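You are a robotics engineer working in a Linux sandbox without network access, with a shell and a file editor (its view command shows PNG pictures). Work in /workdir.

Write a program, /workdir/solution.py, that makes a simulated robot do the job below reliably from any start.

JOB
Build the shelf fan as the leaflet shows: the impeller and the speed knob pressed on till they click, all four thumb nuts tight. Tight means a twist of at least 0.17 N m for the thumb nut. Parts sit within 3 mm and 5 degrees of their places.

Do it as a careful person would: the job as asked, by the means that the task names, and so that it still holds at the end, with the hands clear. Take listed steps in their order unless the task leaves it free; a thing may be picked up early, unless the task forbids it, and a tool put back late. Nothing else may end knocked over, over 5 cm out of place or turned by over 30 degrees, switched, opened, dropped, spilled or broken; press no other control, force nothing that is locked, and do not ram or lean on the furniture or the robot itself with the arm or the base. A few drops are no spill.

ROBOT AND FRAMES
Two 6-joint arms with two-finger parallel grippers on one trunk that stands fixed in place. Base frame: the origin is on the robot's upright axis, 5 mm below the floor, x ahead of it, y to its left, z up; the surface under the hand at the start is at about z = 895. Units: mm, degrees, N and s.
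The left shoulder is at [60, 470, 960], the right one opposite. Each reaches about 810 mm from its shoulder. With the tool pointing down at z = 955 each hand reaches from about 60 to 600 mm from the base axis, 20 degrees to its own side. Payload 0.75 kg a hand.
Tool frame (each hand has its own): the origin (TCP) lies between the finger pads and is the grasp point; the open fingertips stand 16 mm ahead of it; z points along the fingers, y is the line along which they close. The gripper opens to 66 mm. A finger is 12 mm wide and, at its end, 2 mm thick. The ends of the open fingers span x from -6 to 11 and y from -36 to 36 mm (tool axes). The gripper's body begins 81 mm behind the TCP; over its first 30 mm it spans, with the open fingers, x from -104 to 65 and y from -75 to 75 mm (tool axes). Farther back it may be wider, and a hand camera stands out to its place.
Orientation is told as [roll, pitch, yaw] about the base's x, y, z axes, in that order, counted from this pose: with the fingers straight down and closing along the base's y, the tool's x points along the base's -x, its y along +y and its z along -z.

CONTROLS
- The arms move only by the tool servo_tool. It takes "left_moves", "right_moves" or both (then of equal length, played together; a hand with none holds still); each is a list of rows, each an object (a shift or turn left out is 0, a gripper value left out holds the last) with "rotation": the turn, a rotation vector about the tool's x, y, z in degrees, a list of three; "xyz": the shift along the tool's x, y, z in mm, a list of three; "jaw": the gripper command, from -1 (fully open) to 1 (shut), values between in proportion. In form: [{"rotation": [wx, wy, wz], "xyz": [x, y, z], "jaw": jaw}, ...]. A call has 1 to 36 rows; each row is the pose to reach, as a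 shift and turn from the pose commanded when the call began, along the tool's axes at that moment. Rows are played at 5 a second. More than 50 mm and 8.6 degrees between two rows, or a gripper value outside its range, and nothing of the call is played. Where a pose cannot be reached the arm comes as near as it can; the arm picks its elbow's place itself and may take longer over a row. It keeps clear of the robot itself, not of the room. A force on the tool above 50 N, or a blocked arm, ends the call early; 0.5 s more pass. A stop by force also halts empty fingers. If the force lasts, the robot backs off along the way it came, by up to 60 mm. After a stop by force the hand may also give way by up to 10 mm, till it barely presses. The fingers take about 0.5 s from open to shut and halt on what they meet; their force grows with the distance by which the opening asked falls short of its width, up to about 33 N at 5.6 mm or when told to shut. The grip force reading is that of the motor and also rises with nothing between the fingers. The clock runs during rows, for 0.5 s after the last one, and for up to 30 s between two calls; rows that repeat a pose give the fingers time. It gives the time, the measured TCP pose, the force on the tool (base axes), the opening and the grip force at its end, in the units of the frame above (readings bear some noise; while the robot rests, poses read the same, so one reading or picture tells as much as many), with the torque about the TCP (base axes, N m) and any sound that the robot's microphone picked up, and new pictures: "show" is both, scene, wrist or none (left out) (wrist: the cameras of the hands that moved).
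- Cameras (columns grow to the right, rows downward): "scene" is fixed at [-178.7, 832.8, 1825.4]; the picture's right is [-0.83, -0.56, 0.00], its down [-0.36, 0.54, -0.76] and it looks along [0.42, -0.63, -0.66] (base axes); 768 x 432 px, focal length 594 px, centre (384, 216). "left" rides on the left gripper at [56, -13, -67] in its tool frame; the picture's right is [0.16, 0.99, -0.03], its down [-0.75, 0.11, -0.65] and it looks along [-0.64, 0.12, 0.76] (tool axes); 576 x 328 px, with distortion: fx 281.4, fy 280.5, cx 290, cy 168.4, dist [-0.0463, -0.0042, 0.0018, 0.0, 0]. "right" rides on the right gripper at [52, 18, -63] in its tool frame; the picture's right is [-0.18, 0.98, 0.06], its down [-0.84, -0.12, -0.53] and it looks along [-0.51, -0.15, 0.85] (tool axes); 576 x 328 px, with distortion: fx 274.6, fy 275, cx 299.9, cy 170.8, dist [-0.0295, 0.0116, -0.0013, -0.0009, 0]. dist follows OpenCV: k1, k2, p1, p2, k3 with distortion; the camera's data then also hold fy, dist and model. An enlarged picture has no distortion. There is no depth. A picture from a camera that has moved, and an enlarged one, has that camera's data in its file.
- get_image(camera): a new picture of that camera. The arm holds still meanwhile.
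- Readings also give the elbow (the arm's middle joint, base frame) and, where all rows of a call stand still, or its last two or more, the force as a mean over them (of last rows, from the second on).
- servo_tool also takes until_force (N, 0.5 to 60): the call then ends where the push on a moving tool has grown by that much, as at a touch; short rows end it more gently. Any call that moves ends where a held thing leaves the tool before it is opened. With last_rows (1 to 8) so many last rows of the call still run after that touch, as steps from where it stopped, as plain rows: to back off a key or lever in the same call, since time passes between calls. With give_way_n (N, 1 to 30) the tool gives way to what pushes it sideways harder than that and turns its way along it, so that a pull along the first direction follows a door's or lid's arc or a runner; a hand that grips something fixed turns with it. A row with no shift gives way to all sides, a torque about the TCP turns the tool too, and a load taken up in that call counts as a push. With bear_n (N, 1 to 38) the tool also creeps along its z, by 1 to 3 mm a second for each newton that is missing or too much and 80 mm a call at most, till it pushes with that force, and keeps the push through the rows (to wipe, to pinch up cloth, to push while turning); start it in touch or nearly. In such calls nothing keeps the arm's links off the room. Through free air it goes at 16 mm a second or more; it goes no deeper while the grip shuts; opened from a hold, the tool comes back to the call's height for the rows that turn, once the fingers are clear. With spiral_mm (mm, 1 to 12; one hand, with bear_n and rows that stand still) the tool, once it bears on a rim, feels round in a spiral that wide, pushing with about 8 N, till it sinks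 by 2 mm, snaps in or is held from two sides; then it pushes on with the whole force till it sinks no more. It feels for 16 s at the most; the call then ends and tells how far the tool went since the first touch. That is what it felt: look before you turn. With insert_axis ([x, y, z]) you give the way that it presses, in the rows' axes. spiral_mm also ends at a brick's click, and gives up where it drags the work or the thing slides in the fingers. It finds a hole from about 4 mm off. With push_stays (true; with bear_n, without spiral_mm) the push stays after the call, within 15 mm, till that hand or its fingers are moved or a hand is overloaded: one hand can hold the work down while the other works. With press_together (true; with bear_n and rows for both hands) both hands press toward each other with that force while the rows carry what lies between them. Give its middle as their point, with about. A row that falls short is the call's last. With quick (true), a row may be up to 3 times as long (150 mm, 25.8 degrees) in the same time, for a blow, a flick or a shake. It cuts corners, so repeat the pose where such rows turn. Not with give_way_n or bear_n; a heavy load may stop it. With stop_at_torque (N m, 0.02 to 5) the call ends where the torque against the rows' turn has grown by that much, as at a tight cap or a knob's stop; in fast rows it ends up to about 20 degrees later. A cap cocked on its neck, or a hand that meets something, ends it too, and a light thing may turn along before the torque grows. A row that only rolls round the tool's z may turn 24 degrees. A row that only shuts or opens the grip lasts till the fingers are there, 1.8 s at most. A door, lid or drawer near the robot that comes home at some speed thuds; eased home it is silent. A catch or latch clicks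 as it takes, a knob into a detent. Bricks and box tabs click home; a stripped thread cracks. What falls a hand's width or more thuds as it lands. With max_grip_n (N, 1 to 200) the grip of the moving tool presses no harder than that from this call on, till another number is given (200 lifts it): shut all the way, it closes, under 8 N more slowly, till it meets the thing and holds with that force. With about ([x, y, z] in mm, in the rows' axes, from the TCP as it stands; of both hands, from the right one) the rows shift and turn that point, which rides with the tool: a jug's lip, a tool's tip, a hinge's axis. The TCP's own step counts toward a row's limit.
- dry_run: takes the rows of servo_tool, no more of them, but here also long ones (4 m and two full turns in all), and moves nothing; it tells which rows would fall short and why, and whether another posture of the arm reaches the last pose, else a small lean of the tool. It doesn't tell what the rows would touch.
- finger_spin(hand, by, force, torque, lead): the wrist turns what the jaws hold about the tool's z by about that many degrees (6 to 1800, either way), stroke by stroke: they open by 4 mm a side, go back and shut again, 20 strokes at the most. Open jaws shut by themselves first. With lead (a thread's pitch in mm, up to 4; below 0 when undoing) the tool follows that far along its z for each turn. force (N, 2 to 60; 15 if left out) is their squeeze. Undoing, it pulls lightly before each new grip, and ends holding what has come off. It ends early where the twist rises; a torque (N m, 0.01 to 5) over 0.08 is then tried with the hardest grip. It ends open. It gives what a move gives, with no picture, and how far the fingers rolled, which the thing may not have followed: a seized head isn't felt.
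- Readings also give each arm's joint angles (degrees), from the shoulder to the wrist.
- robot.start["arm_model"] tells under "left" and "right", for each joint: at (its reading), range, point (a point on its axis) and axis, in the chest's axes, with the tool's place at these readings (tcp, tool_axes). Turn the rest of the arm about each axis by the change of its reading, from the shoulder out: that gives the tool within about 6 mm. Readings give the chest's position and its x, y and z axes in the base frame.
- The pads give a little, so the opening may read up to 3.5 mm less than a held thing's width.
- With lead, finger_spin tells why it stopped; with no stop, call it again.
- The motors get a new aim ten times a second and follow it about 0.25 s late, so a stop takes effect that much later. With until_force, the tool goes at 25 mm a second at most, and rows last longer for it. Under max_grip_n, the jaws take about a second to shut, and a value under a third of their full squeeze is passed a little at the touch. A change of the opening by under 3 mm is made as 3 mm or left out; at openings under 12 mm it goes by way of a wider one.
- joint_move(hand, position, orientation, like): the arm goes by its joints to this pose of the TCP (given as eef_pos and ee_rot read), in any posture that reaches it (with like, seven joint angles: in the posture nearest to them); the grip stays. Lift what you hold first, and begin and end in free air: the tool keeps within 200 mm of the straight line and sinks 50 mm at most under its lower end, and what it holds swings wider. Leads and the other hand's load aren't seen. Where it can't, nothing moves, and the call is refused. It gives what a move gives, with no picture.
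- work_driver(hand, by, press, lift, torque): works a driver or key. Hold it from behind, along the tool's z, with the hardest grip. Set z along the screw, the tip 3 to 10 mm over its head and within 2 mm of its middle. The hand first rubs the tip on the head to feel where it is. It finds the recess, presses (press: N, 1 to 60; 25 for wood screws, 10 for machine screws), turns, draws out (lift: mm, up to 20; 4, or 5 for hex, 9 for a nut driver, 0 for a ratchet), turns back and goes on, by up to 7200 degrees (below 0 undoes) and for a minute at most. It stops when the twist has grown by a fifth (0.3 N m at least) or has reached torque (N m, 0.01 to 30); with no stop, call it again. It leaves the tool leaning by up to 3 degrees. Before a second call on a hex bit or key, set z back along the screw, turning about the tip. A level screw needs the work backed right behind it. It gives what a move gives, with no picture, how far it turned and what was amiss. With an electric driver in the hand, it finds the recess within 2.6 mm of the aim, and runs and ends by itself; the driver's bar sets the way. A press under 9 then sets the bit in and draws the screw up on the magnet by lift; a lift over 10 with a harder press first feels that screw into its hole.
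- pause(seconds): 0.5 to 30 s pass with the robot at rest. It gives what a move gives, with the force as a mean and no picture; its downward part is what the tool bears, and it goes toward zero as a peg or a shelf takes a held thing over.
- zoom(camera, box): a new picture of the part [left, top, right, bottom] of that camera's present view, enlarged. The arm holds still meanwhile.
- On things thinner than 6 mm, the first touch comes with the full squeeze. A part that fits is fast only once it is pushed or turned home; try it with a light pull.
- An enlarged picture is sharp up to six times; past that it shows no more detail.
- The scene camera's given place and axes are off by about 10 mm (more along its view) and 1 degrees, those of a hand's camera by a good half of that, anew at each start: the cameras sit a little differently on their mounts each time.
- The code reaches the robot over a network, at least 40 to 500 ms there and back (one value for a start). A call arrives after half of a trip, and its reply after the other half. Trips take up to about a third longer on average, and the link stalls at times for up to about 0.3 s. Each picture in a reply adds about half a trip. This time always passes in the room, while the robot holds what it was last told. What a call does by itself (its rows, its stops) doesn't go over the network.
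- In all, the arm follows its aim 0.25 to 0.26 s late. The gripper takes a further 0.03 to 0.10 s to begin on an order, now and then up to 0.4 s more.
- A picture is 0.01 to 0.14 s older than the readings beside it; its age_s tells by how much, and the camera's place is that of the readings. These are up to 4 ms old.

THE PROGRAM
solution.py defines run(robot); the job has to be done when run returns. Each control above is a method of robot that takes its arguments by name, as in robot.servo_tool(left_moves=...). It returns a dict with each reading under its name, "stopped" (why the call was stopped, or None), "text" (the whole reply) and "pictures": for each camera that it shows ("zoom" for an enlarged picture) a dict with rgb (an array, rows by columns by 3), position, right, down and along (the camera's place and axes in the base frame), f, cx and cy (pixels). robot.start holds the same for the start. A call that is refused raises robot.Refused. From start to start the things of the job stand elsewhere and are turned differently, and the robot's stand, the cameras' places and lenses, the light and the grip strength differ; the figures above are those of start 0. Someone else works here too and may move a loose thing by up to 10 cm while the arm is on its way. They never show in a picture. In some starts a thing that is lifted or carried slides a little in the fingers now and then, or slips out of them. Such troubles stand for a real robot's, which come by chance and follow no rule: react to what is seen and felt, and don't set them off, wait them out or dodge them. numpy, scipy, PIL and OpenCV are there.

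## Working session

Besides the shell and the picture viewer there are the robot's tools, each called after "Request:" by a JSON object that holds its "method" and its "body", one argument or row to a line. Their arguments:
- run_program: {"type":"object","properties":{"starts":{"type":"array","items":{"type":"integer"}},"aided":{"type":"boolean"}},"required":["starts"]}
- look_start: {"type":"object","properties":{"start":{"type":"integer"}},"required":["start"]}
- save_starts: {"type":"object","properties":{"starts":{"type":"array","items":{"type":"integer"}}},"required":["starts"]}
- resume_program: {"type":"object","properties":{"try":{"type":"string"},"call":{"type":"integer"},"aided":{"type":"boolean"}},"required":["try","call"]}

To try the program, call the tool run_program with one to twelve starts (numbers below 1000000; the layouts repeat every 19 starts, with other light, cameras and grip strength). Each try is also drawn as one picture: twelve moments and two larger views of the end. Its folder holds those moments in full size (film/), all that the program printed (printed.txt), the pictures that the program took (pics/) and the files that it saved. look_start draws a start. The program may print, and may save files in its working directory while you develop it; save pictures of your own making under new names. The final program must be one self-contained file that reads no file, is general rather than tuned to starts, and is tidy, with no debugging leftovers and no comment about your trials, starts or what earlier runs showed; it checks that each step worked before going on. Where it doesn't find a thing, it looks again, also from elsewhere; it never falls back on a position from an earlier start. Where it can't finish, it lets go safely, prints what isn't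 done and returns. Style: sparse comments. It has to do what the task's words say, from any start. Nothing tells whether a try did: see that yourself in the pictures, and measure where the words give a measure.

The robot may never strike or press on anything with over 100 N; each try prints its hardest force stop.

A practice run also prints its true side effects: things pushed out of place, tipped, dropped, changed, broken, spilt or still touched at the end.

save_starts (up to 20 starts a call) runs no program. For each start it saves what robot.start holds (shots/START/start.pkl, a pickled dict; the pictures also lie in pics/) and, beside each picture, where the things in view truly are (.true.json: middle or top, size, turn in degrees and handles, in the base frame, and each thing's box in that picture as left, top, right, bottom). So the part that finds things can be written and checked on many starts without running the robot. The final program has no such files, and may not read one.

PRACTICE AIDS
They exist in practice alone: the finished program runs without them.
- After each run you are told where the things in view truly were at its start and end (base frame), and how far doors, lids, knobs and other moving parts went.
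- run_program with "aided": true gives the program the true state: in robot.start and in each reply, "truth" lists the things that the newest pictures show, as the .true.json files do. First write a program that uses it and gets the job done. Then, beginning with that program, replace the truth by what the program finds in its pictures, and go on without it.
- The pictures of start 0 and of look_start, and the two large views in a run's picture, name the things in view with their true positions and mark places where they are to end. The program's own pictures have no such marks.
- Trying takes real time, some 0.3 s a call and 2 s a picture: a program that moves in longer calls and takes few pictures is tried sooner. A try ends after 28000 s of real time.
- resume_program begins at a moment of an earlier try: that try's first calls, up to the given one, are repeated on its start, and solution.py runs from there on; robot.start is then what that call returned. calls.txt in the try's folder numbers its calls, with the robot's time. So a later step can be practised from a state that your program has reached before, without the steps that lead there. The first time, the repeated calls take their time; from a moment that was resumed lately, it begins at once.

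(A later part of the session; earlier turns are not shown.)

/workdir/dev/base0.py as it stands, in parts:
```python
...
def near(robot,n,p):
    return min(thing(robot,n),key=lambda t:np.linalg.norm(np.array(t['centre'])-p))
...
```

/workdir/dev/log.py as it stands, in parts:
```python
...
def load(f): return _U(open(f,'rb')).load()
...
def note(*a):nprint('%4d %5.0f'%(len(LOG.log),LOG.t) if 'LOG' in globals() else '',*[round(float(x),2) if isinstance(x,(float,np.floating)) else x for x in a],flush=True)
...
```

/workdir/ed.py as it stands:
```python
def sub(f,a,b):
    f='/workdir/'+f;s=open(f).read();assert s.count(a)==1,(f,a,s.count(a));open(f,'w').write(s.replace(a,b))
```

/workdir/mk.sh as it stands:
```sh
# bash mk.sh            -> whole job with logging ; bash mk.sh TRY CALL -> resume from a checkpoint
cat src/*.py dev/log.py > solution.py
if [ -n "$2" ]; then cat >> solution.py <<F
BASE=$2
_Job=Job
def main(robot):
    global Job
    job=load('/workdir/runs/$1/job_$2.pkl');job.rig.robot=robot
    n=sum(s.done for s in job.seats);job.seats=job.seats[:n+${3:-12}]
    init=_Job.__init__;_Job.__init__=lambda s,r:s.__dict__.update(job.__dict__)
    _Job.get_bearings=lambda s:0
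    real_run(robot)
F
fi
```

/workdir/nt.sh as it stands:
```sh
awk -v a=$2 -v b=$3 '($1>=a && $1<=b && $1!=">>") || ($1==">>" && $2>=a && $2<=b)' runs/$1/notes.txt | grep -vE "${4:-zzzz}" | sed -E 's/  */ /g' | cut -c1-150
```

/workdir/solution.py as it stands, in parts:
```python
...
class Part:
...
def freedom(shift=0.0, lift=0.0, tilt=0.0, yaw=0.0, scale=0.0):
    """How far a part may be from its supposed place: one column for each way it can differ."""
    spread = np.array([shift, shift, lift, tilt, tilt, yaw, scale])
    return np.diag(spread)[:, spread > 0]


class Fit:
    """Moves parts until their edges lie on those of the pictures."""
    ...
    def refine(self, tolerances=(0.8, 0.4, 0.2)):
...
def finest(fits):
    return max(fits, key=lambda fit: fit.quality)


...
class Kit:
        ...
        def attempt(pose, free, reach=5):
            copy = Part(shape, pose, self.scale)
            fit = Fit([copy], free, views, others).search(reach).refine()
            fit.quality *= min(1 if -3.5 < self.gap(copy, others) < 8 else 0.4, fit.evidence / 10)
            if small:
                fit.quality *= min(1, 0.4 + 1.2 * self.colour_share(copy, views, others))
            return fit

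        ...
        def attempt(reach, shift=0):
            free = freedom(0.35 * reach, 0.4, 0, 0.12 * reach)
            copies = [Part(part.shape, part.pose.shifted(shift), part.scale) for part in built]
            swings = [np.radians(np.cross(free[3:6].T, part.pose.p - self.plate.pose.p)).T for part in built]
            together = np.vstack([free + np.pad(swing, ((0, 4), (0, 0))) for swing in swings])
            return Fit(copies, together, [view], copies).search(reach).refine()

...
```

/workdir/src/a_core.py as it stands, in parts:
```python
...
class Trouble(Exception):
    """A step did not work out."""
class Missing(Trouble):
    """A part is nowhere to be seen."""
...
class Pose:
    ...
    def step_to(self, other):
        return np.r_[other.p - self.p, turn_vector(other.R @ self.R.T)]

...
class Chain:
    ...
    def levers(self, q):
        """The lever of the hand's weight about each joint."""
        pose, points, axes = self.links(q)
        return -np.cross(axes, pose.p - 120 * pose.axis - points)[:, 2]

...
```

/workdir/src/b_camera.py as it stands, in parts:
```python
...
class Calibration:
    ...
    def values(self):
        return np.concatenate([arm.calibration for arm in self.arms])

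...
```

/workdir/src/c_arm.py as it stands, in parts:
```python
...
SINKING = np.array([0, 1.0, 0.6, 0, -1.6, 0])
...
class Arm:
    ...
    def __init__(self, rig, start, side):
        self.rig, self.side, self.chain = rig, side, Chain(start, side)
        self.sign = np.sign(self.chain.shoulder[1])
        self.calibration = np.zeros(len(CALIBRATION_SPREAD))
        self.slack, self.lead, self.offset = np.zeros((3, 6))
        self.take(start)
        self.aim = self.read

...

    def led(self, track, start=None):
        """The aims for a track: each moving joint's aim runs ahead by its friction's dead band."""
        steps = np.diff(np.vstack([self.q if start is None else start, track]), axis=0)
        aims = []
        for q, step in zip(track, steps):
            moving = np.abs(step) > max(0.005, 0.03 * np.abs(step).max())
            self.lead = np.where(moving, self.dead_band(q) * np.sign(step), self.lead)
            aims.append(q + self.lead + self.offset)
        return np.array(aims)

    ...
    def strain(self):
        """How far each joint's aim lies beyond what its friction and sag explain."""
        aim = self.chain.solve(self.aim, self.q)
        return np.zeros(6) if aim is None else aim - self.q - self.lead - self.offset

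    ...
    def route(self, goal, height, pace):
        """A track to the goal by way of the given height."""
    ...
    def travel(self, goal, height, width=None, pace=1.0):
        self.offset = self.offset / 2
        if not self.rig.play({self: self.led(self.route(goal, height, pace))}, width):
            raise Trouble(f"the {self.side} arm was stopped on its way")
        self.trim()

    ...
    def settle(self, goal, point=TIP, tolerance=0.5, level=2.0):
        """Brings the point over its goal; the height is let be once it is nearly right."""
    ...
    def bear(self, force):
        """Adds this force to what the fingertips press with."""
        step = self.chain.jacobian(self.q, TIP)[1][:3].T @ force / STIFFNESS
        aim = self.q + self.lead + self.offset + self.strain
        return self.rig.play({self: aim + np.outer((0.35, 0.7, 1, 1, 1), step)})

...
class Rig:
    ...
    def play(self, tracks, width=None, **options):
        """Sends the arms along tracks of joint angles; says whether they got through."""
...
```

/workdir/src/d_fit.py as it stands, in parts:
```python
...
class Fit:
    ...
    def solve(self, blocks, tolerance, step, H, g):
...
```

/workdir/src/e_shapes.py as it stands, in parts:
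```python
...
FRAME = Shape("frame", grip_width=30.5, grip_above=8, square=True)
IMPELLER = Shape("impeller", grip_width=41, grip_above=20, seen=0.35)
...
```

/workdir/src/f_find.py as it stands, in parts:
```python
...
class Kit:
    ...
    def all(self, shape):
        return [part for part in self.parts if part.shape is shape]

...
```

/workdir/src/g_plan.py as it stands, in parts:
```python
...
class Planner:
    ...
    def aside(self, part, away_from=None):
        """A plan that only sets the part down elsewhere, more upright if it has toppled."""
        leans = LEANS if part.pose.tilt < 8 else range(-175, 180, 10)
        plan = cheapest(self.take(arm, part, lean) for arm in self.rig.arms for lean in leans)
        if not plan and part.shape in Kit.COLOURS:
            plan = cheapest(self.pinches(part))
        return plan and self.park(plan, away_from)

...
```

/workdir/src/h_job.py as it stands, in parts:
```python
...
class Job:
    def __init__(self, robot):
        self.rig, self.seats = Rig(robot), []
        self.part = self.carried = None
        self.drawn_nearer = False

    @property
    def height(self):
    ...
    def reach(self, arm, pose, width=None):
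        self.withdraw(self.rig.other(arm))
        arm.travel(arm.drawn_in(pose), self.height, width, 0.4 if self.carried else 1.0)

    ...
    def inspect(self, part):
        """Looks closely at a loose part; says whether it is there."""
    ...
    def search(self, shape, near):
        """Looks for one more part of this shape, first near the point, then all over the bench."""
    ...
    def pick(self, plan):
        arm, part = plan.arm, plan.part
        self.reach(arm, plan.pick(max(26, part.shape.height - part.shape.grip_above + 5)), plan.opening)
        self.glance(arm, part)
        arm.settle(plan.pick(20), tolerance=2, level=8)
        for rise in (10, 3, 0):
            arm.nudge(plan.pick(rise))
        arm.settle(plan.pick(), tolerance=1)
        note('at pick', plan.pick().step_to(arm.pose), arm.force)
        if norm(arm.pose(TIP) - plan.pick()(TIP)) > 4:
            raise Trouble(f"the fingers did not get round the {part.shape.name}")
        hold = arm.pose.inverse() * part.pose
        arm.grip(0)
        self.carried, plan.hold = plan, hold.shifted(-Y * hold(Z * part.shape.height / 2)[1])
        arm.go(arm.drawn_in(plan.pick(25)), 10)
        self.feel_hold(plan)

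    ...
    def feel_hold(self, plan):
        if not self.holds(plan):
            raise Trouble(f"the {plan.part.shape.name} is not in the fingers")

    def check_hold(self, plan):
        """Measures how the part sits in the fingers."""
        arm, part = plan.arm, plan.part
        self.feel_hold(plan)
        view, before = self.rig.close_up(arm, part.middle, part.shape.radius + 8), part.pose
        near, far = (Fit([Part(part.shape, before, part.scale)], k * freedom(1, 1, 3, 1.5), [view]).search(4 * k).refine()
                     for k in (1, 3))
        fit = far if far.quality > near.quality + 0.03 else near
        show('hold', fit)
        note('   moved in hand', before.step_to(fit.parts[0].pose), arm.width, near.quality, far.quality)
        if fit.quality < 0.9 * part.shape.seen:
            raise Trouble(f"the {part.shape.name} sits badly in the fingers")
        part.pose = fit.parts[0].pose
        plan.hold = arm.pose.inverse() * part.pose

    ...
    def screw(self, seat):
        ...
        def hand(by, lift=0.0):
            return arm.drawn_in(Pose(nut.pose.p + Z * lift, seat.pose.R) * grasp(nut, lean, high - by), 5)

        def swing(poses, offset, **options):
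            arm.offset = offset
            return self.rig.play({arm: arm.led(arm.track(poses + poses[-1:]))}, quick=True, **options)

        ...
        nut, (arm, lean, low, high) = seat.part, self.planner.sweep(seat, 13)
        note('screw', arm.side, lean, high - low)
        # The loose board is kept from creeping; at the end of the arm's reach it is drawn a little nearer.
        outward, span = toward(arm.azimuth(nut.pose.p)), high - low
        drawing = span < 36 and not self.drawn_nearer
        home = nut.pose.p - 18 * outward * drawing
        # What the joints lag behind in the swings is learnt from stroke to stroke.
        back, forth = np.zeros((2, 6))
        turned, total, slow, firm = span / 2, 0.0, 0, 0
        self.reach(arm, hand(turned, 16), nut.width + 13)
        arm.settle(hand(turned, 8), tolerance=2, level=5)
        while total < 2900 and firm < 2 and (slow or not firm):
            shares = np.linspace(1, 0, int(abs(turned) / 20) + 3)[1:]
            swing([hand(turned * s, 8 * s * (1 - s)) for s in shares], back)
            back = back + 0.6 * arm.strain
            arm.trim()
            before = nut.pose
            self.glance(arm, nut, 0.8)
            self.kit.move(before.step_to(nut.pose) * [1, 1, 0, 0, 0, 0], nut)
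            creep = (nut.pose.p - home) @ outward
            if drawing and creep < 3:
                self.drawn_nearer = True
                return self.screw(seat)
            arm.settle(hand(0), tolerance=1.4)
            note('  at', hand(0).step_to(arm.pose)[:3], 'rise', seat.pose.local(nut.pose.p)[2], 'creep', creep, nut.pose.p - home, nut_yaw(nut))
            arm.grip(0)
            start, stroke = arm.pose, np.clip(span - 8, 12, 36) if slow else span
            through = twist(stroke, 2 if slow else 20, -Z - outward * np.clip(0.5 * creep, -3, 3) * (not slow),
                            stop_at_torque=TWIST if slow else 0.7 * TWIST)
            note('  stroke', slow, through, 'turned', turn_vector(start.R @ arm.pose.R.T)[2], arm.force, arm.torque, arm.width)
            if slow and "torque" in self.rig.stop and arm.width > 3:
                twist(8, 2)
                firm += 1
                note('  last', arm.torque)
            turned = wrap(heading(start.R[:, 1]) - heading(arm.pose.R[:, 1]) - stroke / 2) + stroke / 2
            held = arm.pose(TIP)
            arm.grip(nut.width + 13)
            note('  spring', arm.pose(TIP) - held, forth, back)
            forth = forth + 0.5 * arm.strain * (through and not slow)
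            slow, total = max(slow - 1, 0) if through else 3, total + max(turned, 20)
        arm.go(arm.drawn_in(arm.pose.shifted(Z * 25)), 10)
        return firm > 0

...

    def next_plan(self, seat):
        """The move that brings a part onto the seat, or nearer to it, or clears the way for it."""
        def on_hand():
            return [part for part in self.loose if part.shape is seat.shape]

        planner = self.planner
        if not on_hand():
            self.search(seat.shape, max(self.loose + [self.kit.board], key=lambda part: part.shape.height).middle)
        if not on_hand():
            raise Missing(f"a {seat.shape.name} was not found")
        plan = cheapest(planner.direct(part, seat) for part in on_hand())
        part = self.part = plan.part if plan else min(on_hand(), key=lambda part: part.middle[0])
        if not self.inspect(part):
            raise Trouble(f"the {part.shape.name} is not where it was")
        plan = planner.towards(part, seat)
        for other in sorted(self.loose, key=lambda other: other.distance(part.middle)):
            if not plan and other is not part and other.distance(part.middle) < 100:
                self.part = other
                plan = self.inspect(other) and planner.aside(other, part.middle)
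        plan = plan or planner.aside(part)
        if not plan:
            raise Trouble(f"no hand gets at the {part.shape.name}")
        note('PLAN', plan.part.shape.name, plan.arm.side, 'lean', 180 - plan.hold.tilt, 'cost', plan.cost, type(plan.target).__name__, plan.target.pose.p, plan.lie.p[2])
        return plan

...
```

```bash
cd /workdir && cp -r src src_026 && cat > e1.py <<'E'
from ed import sub
f='src/c_arm.py'
sub(f,'''        self.slack, self.lead, self.offset = np.zeros((3, 6))
''','''        self.slack, self.lead, self.offset = np.zeros((3, 6))
        self.loads, self.lags, self.sagging = [], [], np.zeros((2, 6))
''')
sub(f,'''    def led(self, track, start=None):''','''    def load(self, q):
        return np.array([1, (abs(self.chain.levers(q)[1]) - 400) / 150])

    def allowance(self, q):
        """What is added to the joints' aims for friction and sag."""
        return self.lead + self.offset + self.load(q) @ self.sagging

    def learn_sag(self):
        self.loads.append(self.load(self.q))
        self.lags.append((self.loads[-1] @ self.sagging + np.clip(self.strain, -1, 1)) * (SINKING != 0))
        loads = np.array(self.loads)
        self.sagging = np.linalg.solve(loads.T @ loads + 0.5 * np.eye(2), loads.T @ self.lags)

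    def led(self, track, start=None):''')
sub(f,"aims.append(q + self.lead + self.offset)","aims.append(q + self.allowance(q))")
sub(f,"aim - self.q - self.lead - self.offset","aim - self.q - self.allowance(self.q)")
sub(f,"aim = self.q + self.lead + self.offset + self.strain","aim = self.q + self.allowance(self.q) + self.strain")
sub(f,'''        self.offset = self.offset / 2
        if not self.rig.play({self: self.led(self.route(goal, height, pace))}, width):
            raise Trouble(f"the {self.side} arm was stopped on its way")
''','''        aims = self.led(self.route(goal, height, pace))
        aims -= np.outer(np.minimum(np.arange(len(aims)) / (len(aims) - 5), 1), self.offset)
        self.offset = np.zeros(6)
        if not self.rig.play({self: aims}, width):
            raise Trouble(f"the {self.side} arm was stopped on its way")
        note('   arrive', self.side, goal.step_to(self.pose)[:3], self.load(self.q)[1], self.strain)
        self.learn_sag()
''')
f='src/h_job.py'
sub(f,'''        turned, total, slow, firm = span / 2, 0.0, 0, 0
        self.reach(arm, hand(turned, 16), nut.width + 13)
        arm.settle(hand(turned, 8), tolerance=2, level=5)
        while total < 2900 and firm < 2 and (slow or not firm):
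            shares = np.linspace(1, 0, int(abs(turned) / 20) + 3)[1:]
            swing([hand(turned * s, 8 * s * (1 - s)) for s in shares], back)
''','''        at, margin, total, slow, firm = span / 2, min(8, span / 6), 0.0, 0, 0
        self.reach(arm, hand(at, 18), nut.width + 13)
        arm.settle(hand(at, 10), tolerance=2, level=5)
        while total < 4000 and firm < 2 and (slow or not firm):
            # The fingers swing back above the guard's wires.
            swing([hand(by, 9) for by in np.linspace(at, margin, int(abs(at - margin) / 20) + 3)]
                  + [hand(margin, lift) for lift in (6, 2, 0)], back)
''')
sub(f,'''            arm.settle(hand(0), tolerance=1.4)
            note('  at', hand(0).step_to''','''            note('  back', hand(margin).step_to(arm.pose), arm.force)
            arm.settle(hand(margin), tolerance=1.4)
            note('  at', hand(margin).step_to''')
sub(f,"if slow else span\n","if slow else span - 2 * margin\n")
sub(f,'''            slow, total = max(slow - 1, 0) if through else 3, total + max(turned, 20)
''','''            slow, total = max(slow - 1, 0) if through else 6, total + max(turned, 20)
            at, margin = margin + turned, margin / 2
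''')
sub(f,'''        self.drawn_nearer = False

''','''        self.drawn_nearer, self.uncovered = False, {}

''')
sub(f,'''        if not on_hand():
            self.search(seat.shape, max(self.loose + [self.kit.board], key=lambda part: part.shape.height).middle)
        if not on_hand():
            raise Missing(f"a {seat.shape.name} was not found")
''','''        if not on_hand():
            tallest = max(self.loose + [self.kit.board], key=lambda part: part.shape.height)
            self.search(seat.shape, [tallest.middle, *self.uncovered.values()][-1])
        if not on_hand():
            return self.uncover(seat.shape)
''')
sub(f,'''    def next_plan(self, seat):''','''    def uncover(self, shape):
        """The move that sets aside a large part which may hide a missing one."""
        for cover in self.kit.all(FRAME) + self.kit.all(IMPELLER):
            if cover in self.loose and cover.shape not in self.uncovered:
                self.part = cover
                if not self.inspect(cover):
                    raise Trouble(f"the {cover.shape.name} is not where it was")
                self.uncovered[cover.shape] = cover.middle
                plan = self.planner.aside(cover, cover.middle)
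                if plan:
                    return plan
        raise Missing(f"a {shape.name} was not found")

    def next_plan(self, seat):''')
E
python e1.py && grep -n "search\|PLAN\|TROUBLE\|STOPPED" runs/026_start113/notes.txt | cut -c1-150 | head -40; ls runs/026_start113/*.pkl | head -40; cat sc.py
```

```text
4:  59   143 PLAN spacer left lean 43.0 cost 44.78 Seat [597.92  45.84 906.62] 12.93
38:  95   214 PLAN spacer left lean 17.0 cost 57.36 Spot [404.38  -6.12 903.28] 0.0
41:  97   220 TROUBLE the spacer is not where it was
44: 110   250 search [413.72 286.59 903.34] [array([420.3 , 234.03, 903.55])]
47: 118   281 PLAN spacer left lean 17.0 cost 57.16 Spot [404.38  -6.12 903.28] 0.0
67: 144   339 PLAN spacer right lean 34.0 cost 40.39 Seat [590.54 -51.96 906.14] 0.93
95: 175   406 PLAN spacer left lean 26.0 cost 16.26 Seat [500.58  53.08 906.02] 0.93
128: 212   479 search [593.86 154.4  904.32] []
130: 218   503 search [639.67 199.43 904.47] [array([667.38, 183.38, 897.15])]
133: 228   537 search [630.98  81.43 904.43] [array([667.66, 183.3 , 897.  ])]
136: 238   566 search [518.57 208.35 904.09] []
138: 244   594 search [509.87  90.35 904.05] []
140: 250   629 search [648.37 317.43 904.51] [array([667.14, 183.71, 897.11])]
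143: 260   659 search [527.26 326.35 904.13] []
145: 267   680 search [622.28 -36.57 904.39] []
147: 273   717 search [501.18 -27.64 904.01] []
149: 280   755 search [397.46 217.28 903.71] []
151: 286   773 search [388.77  99.28 903.67] []
153: 292   793 search [406.16 335.28 903.74] []
155: 299   812 search [380.08 -18.72 903.63] []
157: 305   834 search [ 613.59 -154.57  904.36] []
159: 311   855 search [ 492.49 -145.64  903.97] []
161: 317   888 search [ 371.38 -136.72  903.59] []
163: 323   903 search [ 604.9  -272.57  904.32] []
165: 329   919 search [ 483.79 -263.64  903.93] []
167: 335   935 search [ 362.69 -254.72  903.55] []
169: 341   951 search [ 596.2  -390.57  904.28] []
171: 347   967 search [ 475.1  -381.64  903.9 ] []
173: 353   982 search [ 353.99 -372.72  903.51] []
174: 353   982 STOPPED Traceback (most recent call last):
runs/026_start113/job_170.pkl
runs/026_start113/job_206.pkl
runs/026_start113/job_55.pkl
runs/026_start113/job_91.pkl
runs/026_start113/log.pkl
runs/026_start113/search_110.pkl
runs/026_start113/search_212.pkl
runs/026_start113/search_218.pkl
runs/026_start113/search_228.pkl
runs/026_start113/search_238.pkl
runs/026_start113/search_244.pkl
runs/026_start113/search_250.pkl
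runs/026_start113/search_260.pkl
runs/026_start113/search_267.pkl
runs/026_start113/search_273.pkl
runs/026_start113/search_280.pkl
runs/026_start113/search_286.pkl
runs/026_start113/search_292.pkl
runs/026_start113/search_299.pkl
runs/026_start113/search_305.pkl
runs/026_start113/search_311.pkl
runs/026_start113/search_317.pkl
runs/026_start113/search_323.pkl
runs/026_start113/search_329.pkl
runs/026_start113/search_335.pkl
runs/026_start113/search_341.pkl
runs/026_start113/search_347.pkl
runs/026_start113/search_353.pkl
import sys,re,glob
import numpy as np
num=lambda s:[float(x) for x in re.findall(r'-?\d+\.?\d*',s)]
for d in sorted(x for a in sys.argv[1:] for x in glob.glob(f'runs/{a}*')):
    print('##',d);S=None
    def flush():
        if S and S['st']:
            y=np.array(S['yaw']);dy=(-np.diff(y)+60)%360-60 if len(y)>1 else []
            tail=''.join(('s' if a else 'f') if b else ('S' if a else 'F') for a,b,*_ in S['st']);k=len(tail)-len(tail.lstrip('f'))
            print(S['h'],'f*%d'%k+tail[k:],'nut',np.round(dy[-4:]).astype(int),'sum %.0f'%np.sum(dy),'tq',[s[3] for s in S['st'][-3:]],S['last'],'creep %.0f..%.0f'%(min(S['cr']),max(S['cr'])),'rise %.1f'%S['r'])
    for l in open(d+'/notes.txt'):
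        w=l.split()
        if len(w)<3:continue
        if w[2]=='screw':flush();S=dict(h='%s %s %s %.0f'%(w[0],w[3][0],w[4],float(w[5])),st=[],last=[],yaw=[],cr=[])
        elif w[2]=='at' and 'rise' in l:
            t=num(l.split('creep')[1]);S['cr'].append(t[0]);S['yaw']+=t[4:];S['r']=num(l.split('rise')[1])[0]
        elif w[2]=='stroke':t=num(l.split('turned')[1]);S['st'].append((w[3]!='0',w[4]=='True',t[0],t[6]))
        elif w[2]=='last':S['last'].append(num(l.split('last')[1])[2])
    flush()
```

```bash
cd /workdir && cat > e2.py <<'E'
from ed import sub
f='src/h_job.py'
s=open(f).read()
a=s.index('        for cover in self.kit.all(FRAME)');b=s.index('    def next_plan')
s=s[:a]+'''        covers = [part for part in 2 * (self.kit.all(FRAME) + self.kit.all(IMPELLER)) if part in self.loose]
        for cover in covers[len(self.uncovered):]:
            self.part = cover
            if not self.inspect(cover):
                raise Trouble(f"the {cover.shape.name} is not where it was")
            self.uncovered.append(cover.middle)
            plan = self.planner.aside(cover, cover.middle)
            if plan:
                return plan
        raise Missing(f"a {shape.name} was not found")

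'''+s[b:]
open(f,'w').write(s)
sub(f,"self.uncovered = False, {}","self.uncovered = False, []")
sub(f,"*self.uncovered.values()]","*self.uncovered]")
sub(f,'''        arm, part = plan.arm, plan.part
        self.feel_hold(plan)
''','''        def attempt(pose, spread):
            free = spread * freedom(1, 1, 3, 1.5)
            return Fit([Part(part.shape, pose, part.scale)], free, [view]).search(4 * spread).refine()

        arm, part = plan.arm, plan.part
        self.feel_hold(plan)
''')
sub(f,'''        near, far = (Fit([Part(part.shape, before, part.scale)], k * freedom(1, 1, 3, 1.5), [view]).search(4 * k).refine()
                     for k in (1, 3))
        fit = far if far.quality > near.quality + 0.03 else near
''','''        near, far = attempt(before, 1), attempt(before, 3)
        fit = far if far.quality > near.quality + 0.03 else near
        if fit.quality < part.shape.seen + 0.05:
            fit = finest([fit, attempt(far.parts[0].pose, 3)])
''')
E
python e2.py && bash mk.sh && echo "LIMIT=3600" >> solution.py && python -c "import solution"
```

```text
(no output)
```

Request:
{"method": "run_program", "body": {
  "starts": [100,110,113,109],
  "aided": true
}}

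```text
start 100: the program ran to its end; ended at 1822 s after 1115 calls; force stops 0; side effects: none; picture: runs/027_start100/film.png
truly, at the start (base frame, mm): fan frame middle [603.0, 164.0, 917.0], turned 75.0 degrees; finger guard middle [526.0, -245.0, 907.0], turned 89.0 degrees; spacer middle [590.0, 261.0, 904.0], turned 19.0 degrees; spacer middle [530.0, 359.0, 897.0], turned -14.0 degrees; spacer middle [403.0, 278.0, 899.0], turned -92.0 degrees; spacer middle [618.0, 316.0, 904.0], turned -100.0 degrees; fan impeller middle [475.0, 184.0, 913.0], turned 123.0 degrees; thumb nut middle [408.0, -208.0, 906.0], turned -71.0 degrees; thumb nut middle [382.0, -130.0, 906.0], turned 126.0 degrees; thumb nut middle [385.0, -239.0, 906.0], turned 169.0 degrees; thumb nut middle [569.0, -390.0, 906.0], turned 93.0 degrees; speed knob middle [480.0, -350.0, 907.0], turned 172.0 degrees; shelf fan kit board middle [522.0, -27.0, 897.0], turned -96.0 degrees; wall plate middle [556.0, -30.0, 931.0], turned -96.0 degrees
truly, at the end (base frame, mm): fan frame middle [530.0, -6.0, 935.0], turned 111.0 degrees; finger guard middle [530.0, -7.0, 961.0], turned -159.0 degrees; spacer middle [559.0, 61.0, 912.0], turned 55.0 degrees; spacer middle [500.0, -71.0, 909.0], turned 10.0 degrees; spacer middle [595.0, -35.0, 909.0], turned -47.0 degrees; spacer middle [464.0, 23.0, 912.0], turned -79.0 degrees; fan impeller middle [530.0, -6.0, 937.0], turned 115.0 degrees; thumb nut middle [419.0, -221.0, 906.0], turned -70.0 degrees; thumb nut middle [559.0, 59.0, 965.0], turned 73.0 degrees; thumb nut middle [397.0, -253.0, 906.0], turned 170.0 degrees; thumb nut middle [583.0, -401.0, 906.0], turned 94.0 degrees; speed knob middle [494.0, -362.0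, 907.0], turned 173.0 degrees
truly, parts that move: misting bottle trigger turns from 0 (shut) to 20 (open) degrees: -0 at the start, -0 to -0 on the way, -0 at the end
Trying again: the spacer is not where it was.
Trying again: the thumb nut is not where it was.
Trying again: the thumb nut is not in the fingers.
Trying again: the thumb nut is not where it was.
Trying again: the thumb nut is not home.
Trying again: the thumb nut is not home.
Trying again: the thumb nut is not home.
Trying again: the thumb nut is not home.
Trying again: the thumb nut is not home.
Trying again: the thumb nut is not home.
Trying again: the thumb nut is not home.
Trying again: the thumb nut is not home.
Trying again: the thumb nut is not home.
Stopped: the thumb nut could not be fitted.
Not fitted: thumb nut, thumb nut, thumb nut, thumb nut, speed knob.

start 110: the program ran to its end; ended at 2503 s after 1310 calls; force stops 0; side effects: none; picture: runs/027_start110/film.png
truly, at the start (base frame, mm): fan frame middle [577.0, 117.0, 908.0], turned 172.0 degrees; finger guard middle [537.0, -258.0, 898.0], turned -8.0 degrees; spacer middle [597.0, 233.0, 896.0], turned 51.0 degrees; spacer middle [543.0, 324.0, 888.0], turned -44.0 degrees; spacer middle [540.0, 217.0, 896.0], turned -99.0 degrees; spacer middle [389.0, 285.0, 896.0], turned 45.0 degrees; fan impeller middle [433.0, 129.0, 904.0], turned -163.0 degrees; thumb nut middle [391.0, -216.0, 897.0], turned 167.0 degrees; thumb nut middle [375.0, -266.0, 897.0], turned -164.0 degrees; thumb nut middle [354.0, -209.0, 892.0], turned -27.0 degrees; thumb nut middle [580.0, -423.0, 897.0], turned 104.0 degrees; speed knob middle [515.0, -397.0, 898.0], turned 120.0 degrees; seed cloth middle [511.0,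 643.0, 890.0], its own corners [[372.0, 763.0, 879.0], [364.0, 555.0, 884.0], [654.0, 538.0, 883.0], [659.0, 717.0, 886.0]], 59% lying open; shelf fan kit board middle [506.0, -60.0, 888.0], turned -92.0 degrees; wall plate middle [540.0, -61.0, 922.0], turned -92.0 degrees
truly, at the end (base frame, mm): fan frame middle [583.0, 48.0, 927.0], turned 144.0 degrees; finger guard middle [582.0, 49.0, 954.0], turned -35.0 degrees; spacer middle [654.0, 60.0, 905.0], turned 35.0 degrees; spacer middle [512.0, 37.0, 901.0], turned -94.0 degrees; spacer middle [595.0, -22.0, 902.0], turned -39.0 degrees; fan impeller middle [583.0, 48.0, 929.0], turned 131.0 degrees; thumb nut middle [594.0, -23.0, 956.0], turned 115.0 degrees; thumb nut middle [570.0, 118.0, 958.0], turned 101.0 degrees; thumb nut middle [354.0, -209.0, 892.0], turned -27.0 degrees; thumb nut middle [653.0, 60.0, 959.0], turned -11.0 degrees; speed knob middle [515.0, -397.0, 898.0], turned 120.0 degrees; seed cloth middle [511.0, 643.0, 890.0], its own corners [[372.0, 763.0, 879.0], [364.0, 555.0, 884.0], [654.0, 538.0, 883.0], [659.0, 717.0, 886.0]], 59% lying open; misting bottle middle [675.0, 497.0, 996.0], turned 168.0 degrees
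truly, parts that move: misting bottle trigger turns from 0 (shut) to 20 (open) degrees: -0 at the start, -0 to -0 on the way, -0 at the end
Trying again: the spacer is not where it was.
Trying again: the thumb nut is not where it was.
Trying again: the thumb nut is not where it was.
Trying again: the thumb nut is not where it was.
Trying again: the thumb nut is not where it was.
Trying again: the thumb nut is not where it was.
Trying again: the thumb nut is not where it was.
Trying again: the thumb nut is not where it was.
Trying again: the thumb nut is not where it was.
Trying again: the thumb nut is not where it was.
Trying again: the thumb nut is not home.
Trying again: the thumb nut is not home.
Trying again: the thumb nut is not home.
Stopped: the thumb nut could not be fitted.
Not fitted: thumb nut, thumb nut, speed knob.

start 113: the program ran to its end; ended at 1939 s after 835 calls; force stops 0; side effects: none; picture: runs/027_start113/film.png
truly, at the start (base frame, mm): fan frame middle [594.0, 157.0, 921.0], turned 98.0 degrees; finger guard middle [555.0, -229.0, 911.0], turned 107.0 degrees; spacer middle [413.0, 290.0, 909.0], turned -162.0 degrees; spacer middle [473.0, 287.0, 909.0], turned -108.0 degrees; spacer middle [667.0, 187.0, 901.0], turned 79.0 degrees; spacer middle [665.0, 383.0, 901.0], turned 114.0 degrees; fan impeller middle [452.0, 153.0, 917.0], turned -26.0 degrees; thumb nut middle [372.0, -177.0, 910.0], turned 161.0 degrees; thumb nut middle [454.0, -155.0, 910.0], turned 17.0 degrees; thumb nut middle [456.0, -244.0, 910.0], turned -134.0 degrees; thumb nut middle [521.0, -376.0, 910.0], turned 134.0 degrees; speed knob middle [639.0, -307.0, 904.0], turned -155.0 degrees; shelf fan kit board middle [510.0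, -27.0, 902.0], turned -94.0 degrees; seed cloth middle [541.0, 676.0, 904.0], its own corners [[406.0, 801.0, 893.0], [391.0, 593.0, 898.0], [680.0, 566.0, 897.0], [691.0, 745.0, 900.0]], 59% lying open; wall plate middle [543.0, -29.0, 934.0], turned -94.0 degrees
truly, at the end (base frame, mm): fan frame middle [558.0, 6.0, 938.0], turned 169.0 degrees; finger guard middle [557.0, 6.0, 964.0], turned 79.0 degrees; spacer middle [521.0, 64.0, 912.0], turned -132.0 degrees; spacer middle [617.0, 45.0, 916.0], turned 58.0 degrees; fan impeller middle [558.0, 7.0, 940.0], turned -8.0 degrees; thumb nut middle [615.0, 45.0, 968.0], turned 130.0 degrees; thumb nut middle [453.0, -155.0, 910.0], turned 17.0 degrees; thumb nut middle [455.0, -245.0, 910.0], turned -134.0 degrees; thumb nut middle [521.0, -376.0, 910.0], turned 134.0 degrees; speed knob middle [639.0, -307.0, 904.0], turned -155.0 degrees
truly, parts that move: misting bottle trigger turns from 0 (shut) to 20 (open) degrees: -0 at the start, -0 to -0 on the way, -0 at the end
Trying again: no hand gets at the spacer.
Trying again: the fingers did not get round the thumb nut.
Trying again: the thumb nut is not where it was.
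Trying again: the thumb nut is not on its seat.
Trying again: the wall plate is not where it was.
Trying again: the wall plate is not where it was.
Trying again: the wall plate is not where it was.
Trying again: the wall plate is not where it was.
Trying again: the wall plate is not where it was.
Trying again: the wall plate is not where it was.
Trying again: the wall plate is not where it was.
Trying again: the wall plate is not where it was.
Trying again: the wall plate is not where it was.
Stopped: the thumb nut could not be fitted.
Not fitted: thumb nut, thumb nut, thumb nut, thumb nut, speed knob.

start 109: the program ran to its end; ended at 3183 s after 1848 calls; force stops 0; side effects: none; picture: runs/027_start109/film.png
truly, at the start (base frame, mm): fan frame middle [620.0, 239.0, 923.0], turned 42.0 degrees; finger guard middle [596.0, -166.0, 914.0], turned 59.0 degrees; spacer middle [416.0, 289.0, 911.0], turned -17.0 degrees; spacer middle [404.0, 401.0, 904.0], turned -42.0 degrees; spacer middle [578.0, 346.0, 911.0], turned -88.0 degrees; spacer middle [461.0, 440.0, 904.0], turned -122.0 degrees; fan impeller middle [472.0, 205.0, 920.0], turned -81.0 degrees; thumb nut middle [431.0, -154.0, 913.0], turned 20.0 degrees; thumb nut middle [498.0, -151.0, 913.0], turned -49.0 degrees; thumb nut middle [443.0, -238.0, 913.0], turned -36.0 degrees; thumb nut middle [566.0, -294.0, 913.0], turned -142.0 degrees; speed knob middle [642.0, -291.0, 914.0], turned 120.0 degrees; shelf fan kit board middle [537.0, 25.0, 904.0], turned -86.0 degrees; wall plate middle [570.0, 27.0, 937.0], turned -86.0 degrees
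truly, at the end (base frame, mm): fan frame middle [567.0, 61.0, 937.0], turned 3.0 degrees; finger guard middle [567.0, 61.0, 963.0], turned 93.0 degrees; spacer middle [520.0, 9.0, 914.0], turned -60.0 degrees; spacer middle [514.0, 106.0, 914.0], turned -67.0 degrees; spacer middle [619.0, 14.0, 914.0], turned -150.0 degrees; spacer middle [613.0, 112.0, 914.0], turned 168.0 degrees; fan impeller middle [567.0, 61.0, 939.0], turned -93.0 degrees; thumb nut middle [619.0, 15.0, 966.0], turned -174.0 degrees; thumb nut middle [521.0, 8.0, 966.0], turned 66.0 degrees; thumb nut middle [613.0, 113.0, 966.0], turned 94.0 degrees; thumb nut middle [515.0, 106.0, 966.0], turned 37.0 degrees; speed knob middle [573.0, -40.0, 939.0], turned 142.0 degrees; misting bottle middle [648.0, 597.0, 1013.0], turned 174.0 degrees
Trying again: the frame is not in the fingers.
The fan is built.
```

```bash
cd /workdir; python sc.py 027; for s in 100 110 113; do grep -nE "screw|TROUBLE" runs/027_start$s/notes.txt | head -8 | cut -c1-100; done; cat tr.py
```

```text
## runs/027_start100
404 l 49 70 f*20Fs nut [65 69 88 12] sum 1344 tq [0.03, -0.02, 0.04] [] creep -0..11 rise 1.9
669 l 49 70 f*6F nut [66 66 68 69] sum 383 tq [0.1, 0.04, 0.04] [] creep -2..-0 rise 3.1
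730 l 49 70 f*0FSS nut [0 8] sum 8 tq [-0.46, -0.32, -0.29] [0.31, 0.33] creep -5..-1 rise 3.2
774 l 49 80 f*0FSS nut [-6  4] sum -2 tq [-0.54, -0.28, -0.24] [0.4, 0.33] creep -4..-0 rise 3.5
819 l 49 80 f*0FSS nut [-5  4] sum -1 tq [-0.54, -0.57, -0.4] [0.33, 0.41] creep -5..-1 rise 3.6
861 l 49 90 f*0FSS nut [-6  1] sum -5 tq [-0.59, -0.36, -0.4] [0.32, 0.34] creep -3..-1 rise 3.7
900 l 49 90 f*0FSS nut [-4  6] sum 2 tq [-0.42, -0.3, -0.27] [0.42, 0.45] creep -3..-1 rise 4.2
946 l 46 90 f*0FSS nut [-5  5] sum 0 tq [-0.39, -0.46, -0.36] [0.34, 0.33] creep -4..-0 rise 4.3
991 l 49 100 f*0FSS nut [-8  5] sum -3 tq [-0.36, -0.38, -0.32] [0.32, 0.45] creep -5..-0 rise 4.1
1039 l 46 100 f*0FSS nut [-5  6] sum 1 tq [-0.33, -0.33, -0.34] [0.3, 0.48] creep -5..-0 rise 4.2
1078 l 43 100 f*0FSS nut [-7  4] sum -3 tq [-0.5, -0.3, -0.45] [0.37, 0.46] creep -3..0 rise 4.4
## runs/027_start109
371 l 49 20 f*105FSS nut [19 19 15  7] sum 2022 tq [-0.28, -0.21, -0.27] [0.22, 0.3] creep 11..19 rise 0.9
1224 l 43 100 f*20FssSS nut [75 26  2  1] sum 2054 tq [0.35, -0.1, -0.3] [0.24, 0.16] creep 1..5 rise 1.3
1442 l 40 100 f*20FSS nut [99 93 87  3] sum 2031 tq [-0.3, -0.28, -0.4] [0.26, 0.45] creep 0..3 rise 1.9
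1668 l 17 130 f*15FSS nut [132 128  96   8] sum 2024 tq [-0.2, -0.23, -0.27] [0.27, 0.28] creep 1..2 rise 1.6
## runs/027_start110
427 l 49 70 f*28FSsSS nut [65  2  7  1] sum 1836 tq [0.08, -0.03, -0.1] [0.23, 0.18] creep -0..2 rise 0.6
708 r 43 100 f*19FSS nut [102  94  62   0] sum 1849 tq [-0.27, -0.11, -0.2] [-0.03, 0.19] creep -0..2 rise 1.1
921 l 30 110 f*1 nut [] sum 0 tq [0.1] [] creep -0..-0 rise 5.6
939 l 30 110 f*1 nut [] sum 0 tq [0.1] [] creep -0..-0 rise 7.2
957 l 34 120 f*1 nut [] sum 0 tq [0.09] [] creep -0..-0 rise 6.9
975 l 34 120 f*1 nut [] sum 0 tq [0.07] [] creep -0..-0 rise 7.1
992 l 37 130 f*1 nut [] sum 0 tq [0.13] [] creep 0..0 rise 7.0
1009 l 30 120 f*1 nut [] sum 0 tq [0.1] [] creep 0..0 rise 6.0
1032 l 30 120 f*1 nut [] sum 0 tq [0.05] [] creep 0..0 rise 5.7
1048 l 30 120 f*1 nut [] sum 0 tq [0.13] [] creep 0..0 rise 6.0
1065 l 30 120 f*1 nut [] sum 0 tq [0.12] [] creep 0..0 rise 5.4
1082 l 30 120 f*9FSS nut [120 120  70   1] sum 1115 tq [-0.2, 0.04, -0.12] [0.29, 0.26] creep -3..0 rise 2.9
1201 l 30 120 f*0FsSS nut [1 5 1] sum 7 tq [0.17, -0.16, 0.03] [0.17, 0.26] creep 1..5 rise 3.5
1252 l 34 120 f*0FsSsS nut [0 2 2 2] sum 6 tq [-0.11, 0.27, -0.04] [0.24, 0.29] creep 0..6 rise 4.0
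## runs/027_start113
441 l 49 80 f*24 nut [71 76 74 77] sum 1614 tq [0.07, 0.03, 0.1] [] creep -0..2 rise 0.4
724 l 49 70 f*2FsSS nut [62 25 20 11] sum 173 tq [0.14, -0.21, -0.23] [0.2, 0.44] creep -0..8 rise 3.0
142: 189   356 TROUBLE the spacer is not where it was
364: 404   746 screw left 49 70.0
586: 575   984 TROUBLE the thumb nut is not where it was
687: 662  1161 TROUBLE the thumb nut is not in the fingers
694: 669  1169 screw left 49 70.0
765: 724  1249 TROUBLE the thumb nut is not where it was
772: 730  1257 screw left 49 70.0
829: 771  1316 TROUBLE the thumb nut is not home
71: 114   255 TROUBLE the spacer is not where it was
388: 427   889 screw left 49 70.0
740: 708  1387 screw right 43 100.0
1002: 921  1753 screw left 30 110.0
1018: 933  1786 TROUBLE the thumb nut is not where it was
1025: 939  1794 screw left 30 110.0
1041: 951  1822 TROUBLE the thumb nut is not where it was
1048: 957  1832 screw left 34 120.0
151: 198   468 TROUBLE no hand gets at the spacer
361: 402   925 TROUBLE the fingers did not get round the thumb nut
398: 441  1009 screw left 49 80.0
618: 612  1299 TROUBLE the thumb nut is not where it was
684: 679  1461 TROUBLE the thumb nut is not on its seat
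734: 724  1570 screw left 49 70.0
808: 786  1702 TROUBLE the wall plate is not where it was
815: 792  1731 TROUBLE the wall plate is not where it was
import pickle,sys,numpy as np
s,L=pickle.load(open(f'runs/{sys.argv[1]}/log.pkl','rb'));side=sys.argv[2]
for i in range(int(sys.argv[3]),int(sys.argv[4])+1):
    n,k,d=L[i-1]
    if n=='servo_tool':
        r=k.get(side+'_moves',[]);print(i,len(r),np.round(d[side+'_eef_pos']).astype(int),np.round(d[side+'_ee_rot']).astype(int),'F',np.round(d[side+'_ft_force']).astype(int),'w%.0f'%d[side+'_grip_width'],np.round(d[side+'_joint angles']).astype(int)[[1,3]])
    else:print(i,n,[(t['name'][-5:],t['centre'],t['yaw'],t['tilt']) for t in d['truth'] if t['name'] in('fan frame',)])
```

```bash
cd /workdir && bash nt.sh 027_start100 404 580 "refit|  by|settle|spring" | cut -c1-130 | awk 'NR<12 || NR>45'; python tr.py 027_start100 left 548 576
```

```text
 404 746 seated? True [ 0.01 -0.31 4.94] 0.08
 404 746 screw left 49 70.0
 405 751 arrive left [-0.24 0.07 1.93] 1.31 [ 0.06 0.05 0.33 -0.42 -0.48 -0.06]
 408 754 back [-0.09 -0.69 0.52 -0.07 0.03 -0.27] [ 1.9 -1.1 1.5]
 408 754 at [-0.09 -0.69 0.52] rise 5.08 creep 0.04 [0.14 0.12 0.14] 151.0
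 410 757 stroke 0 True turned 54.3 [-6.8 2.2 -3.1] [ 0.4 -0.47 0.1 ] 22.4
 413 761 back [ 0.35 -0.42 -1. 0.37 0.05 -0.26] [-0.7 0.8 0.9]
 413 761 at [ 0.35 -0.42 -1. ] rise 4.94 creep -0.33 [-0.25 0.21 0. ] 97.0
 415 764 stroke 0 True turned 62.03 [-9.1 4.3 0. ] [-0.07 -0.48 0.05] 22.4
 418 768 back [-2.7 -0.22 19.53 -1.29 -1.32 0.06] [ 4.6 -6.5 0.9]
 423 776 at [ 0.55 -1.41 -1.05] rise 5.07 creep 0.36 [ 0.31 -0.19 0.13] 35.0
 511 895 back [-2.7 0.51 -2.58 0.24 0. -0.17] [ 5.8 -6.9 1.2]
 513 898 at [-0. 0.32 0.51] rise 2.97 creep 1.05 [ 1.21 -0.14 -1.97] -35.0
 515 900 stroke 0 True turned 69.88 [-7.3 3.6 -1.1] [ 0.17 -0.57 0.11] 22.9
 518 904 back [ 0.75 -0.64 2.84 -0.29 -0.1 0.02] [ 4.8 -4.8 0.5]
 519 905 at [ 0.55 -0.12 -1.24] rise 3.02 creep 0.34 [ 0.56 0.16 -1.92] -101.0
 521 908 stroke 0 True turned 69.88 [-7.6 4.9 -1.8] [ 0.05 -0.53 0.11] 22.7
 524 912 back [ 0.39 1.36 7.07 -0.43 -0.27 0.27] [ 3. -2.1 0.8]
 526 914 at [ 0.49 0.14 -1.25] rise 2.96 creep 0.33 [ 0.69 0.36 -1.98] -173.0
 528 917 stroke 0 True turned 70.12 [-6.9 3.2 -0.2] [ 0.36 -0.53 0.1 ] 22.7
 531 921 back [-2.06 -0.71 -2.75 0.28 0.21 -0.11] [ 5.4 -5.7 2. ]
 537 929 at [-0.25 -0.26 -1.13] rise 2.52 creep 0.24 [ 0.44 0.18 -2.42] 121.0
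 539 932 stroke 0 True turned 69.68 [-6.8 4.6 -0.1] [ 0.21 -0.46 0.09] 22.9
 542 935 back [ 1.3 -1.16 3.54 -0.03 -0.03 -0.01] [ 3.5 -3. 0.8]
 543 937 at [ 0.65 0. -0.16] rise 2.5 creep 0.19 [ 0.4 0.21 -2.44] 56.0
 545 940 stroke 0 True turned 70.15 [-9.9 6.1 -1.2] [ 0.29 -0.31 0.06] 22.9
 548 944 back [-1.03 0.38 -0.33 -0.09 -0.13 0.11] [ 3.8 -5.9 1.3]
 548 944 at [-1.03 0.38 -0.33] rise 2.29 creep 1.08 [ 1.05 -0.4 -2.65] -13.0
 550 947 stroke 0 True turned 69.92 [-9.8 5.4 -0.1] [ 0.13 -0.45 0.03] 22.7
 >> 552 stopped in row 7 (left hand): the arm was blocked (hand on something outside); the commanded pose is now the measured one
 553 950 back [ -0.89 11.85 -4.15 10.71 0.25 -28.33] [ 7.5 -7.3 2.7]
 >> 554 stopped in row 6 (left hand): the arm was blocked (hand on something outside); the commanded pose is now the measured one
 >> 555 stopped in row 5 (left hand): the arm was blocked (hand on something outside); the commanded pose is now the measured one
 >> 556 stopped in row 5 (left hand): the arm was blocked (hand on something outside); the commanded pose is now the measured one
 >> 557 stopped in row 5 (left hand): the arm was blocked (hand on something outside); the commanded pose is now the measured one
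 >> 558 stopped in row 6 (left hand): the arm was blocked (hand on something outside); the commanded pose is now the measured one
 560 961 at [ 1.71 -5.25 5.23] rise 2.26 creep 5.79 [ 3.85 -4.49 -2.68] -101.0
 >> 562 stopped in row 3 (left hand): the held thing left the tool; the commanded pose is now the measured one
 562 964 stroke 0 False turned 35.19 [ 1.7 -1. 0.2] [ 0.04 0.05 -0.02] 0.0
 565 967 back [-0.82 4.68 -6.37 0.57 0.01 0.78] [ 4.3 -4.1 1.6]
 570 975 at [ 0.43 0.61 -0.41] rise 1.89 creep 11.02 [ 8.23 -7.38 -3.05] -113.0
 572 980 stroke 6 True turned 35.99 [12.8 -9.8 -0.9] [ 0.57 -0.15 0.04] 22.7
 575 984 TROUBLE the thumb nut is not where it was
 579 991 arrive left [-2.58 -2.06 6.43] 1.13 [-0.39 0.38 0.4 0.29 -0.29 -0.73]
 580 991 group wall plate q 0.33 ev 77.61 [566.21 -37.5 899.78] tilt 0.1 wob 1.96
548 zoom [('frame', [560.0, 4.0, 931.0], 84.0, 0)]
549 1 [601  39 982] [  6 -52 -11] F [ 3 -6  2] w23 [52 38]
550 6 [609  52 969] [  8 -47 -80] F [-10   5   0] w23 [52 38]
551 1 [608  50 966] [  7 -47 -80] F [-9  4 -1] w36 [52 37]
552 10 [604  46 976] [ 22 -45 -50] F [ 8 -7  3] w36 [43 52]
553 zoom [('frame', [564.0, -2.0, 931.0], 85.0, 0)]
554 7 [600  45 979] [ 26 -43 -44] F [ 0 -1  5] w36 [48 43]
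555 6 [599  45 980] [ 28 -43 -41] F [ 1 -2  5] w36 [50 40]
556 6 [597  45 980] [ 28 -44 -38] F [ 3 -4  7] w36 [50 39]
557 6 [596  44 981] [ 28 -45 -37] F [0 0 4] w36 [51 39]
558 6 [598  44 980] [ 25 -47 -32] F [ 7 -8  4] w36 [52 37]
559 6 [601  44 979] [ 10 -50 -13] F [-17  15   1] w35 [53 34]
560 5 [606  29 988] [  2 -53  -8] F [-4  4  0] w36 [53 34]
561 1 [607  32 990] [  2 -53  -8] F [-11   8   5] w20 [53 33]
562 6 [597  42 991] [  4 -51 -44] F [ 2 -1  0] w0 [38 60]
563 1 [598  44 991] [  5 -51 -44] F [0 0 0] w37 [38 60]
564 8 [608  36 976] [  8 -52 -11] F [ 4 -4  2] w37 [56 30]
565 zoom [('frame', [569.0, -5.0, 931.0], 85.0, 0)]
566 5 [609  34 976] [  6 -52 -10] F [1 2 1] w37 [56 31]
567 4 [609  34 976] [  6 -52 -11] F [ 7 -6  2] w37 [55 31]
568 4 [609  33 976] [  6 -52 -11] F [ 9 -8  0] w37 [55 32]
569 4 [607  31 979] [  4 -52  -9] F [ 5 -4  0] w37 [55 32]
570 4 [609  32 982] [  6 -53 -11] F [ 4 -3  0] w37 [55 32]
571 1 [609  32 982] [  6 -54 -11] F [ 6 -7  0] w23 [55 32]
572 21 [607  42 982] [ 10 -52 -50] F [ 13 -10  -1] w23 [40 59]
573 1 [605  42 984] [  9 -52 -49] F [ 4 -4 -1] w37 [40 59]
574 8 [611  33 980] [  6 -52  -9] F [-6  7  7] w36 [58 26]
575 zoom [('frame', [570.0, -2.0, 934.0], 88.0, 2)]
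576 2 [612  33 980] [  6 -52  -9] F [-7  7  6] w36 [58 26]
```

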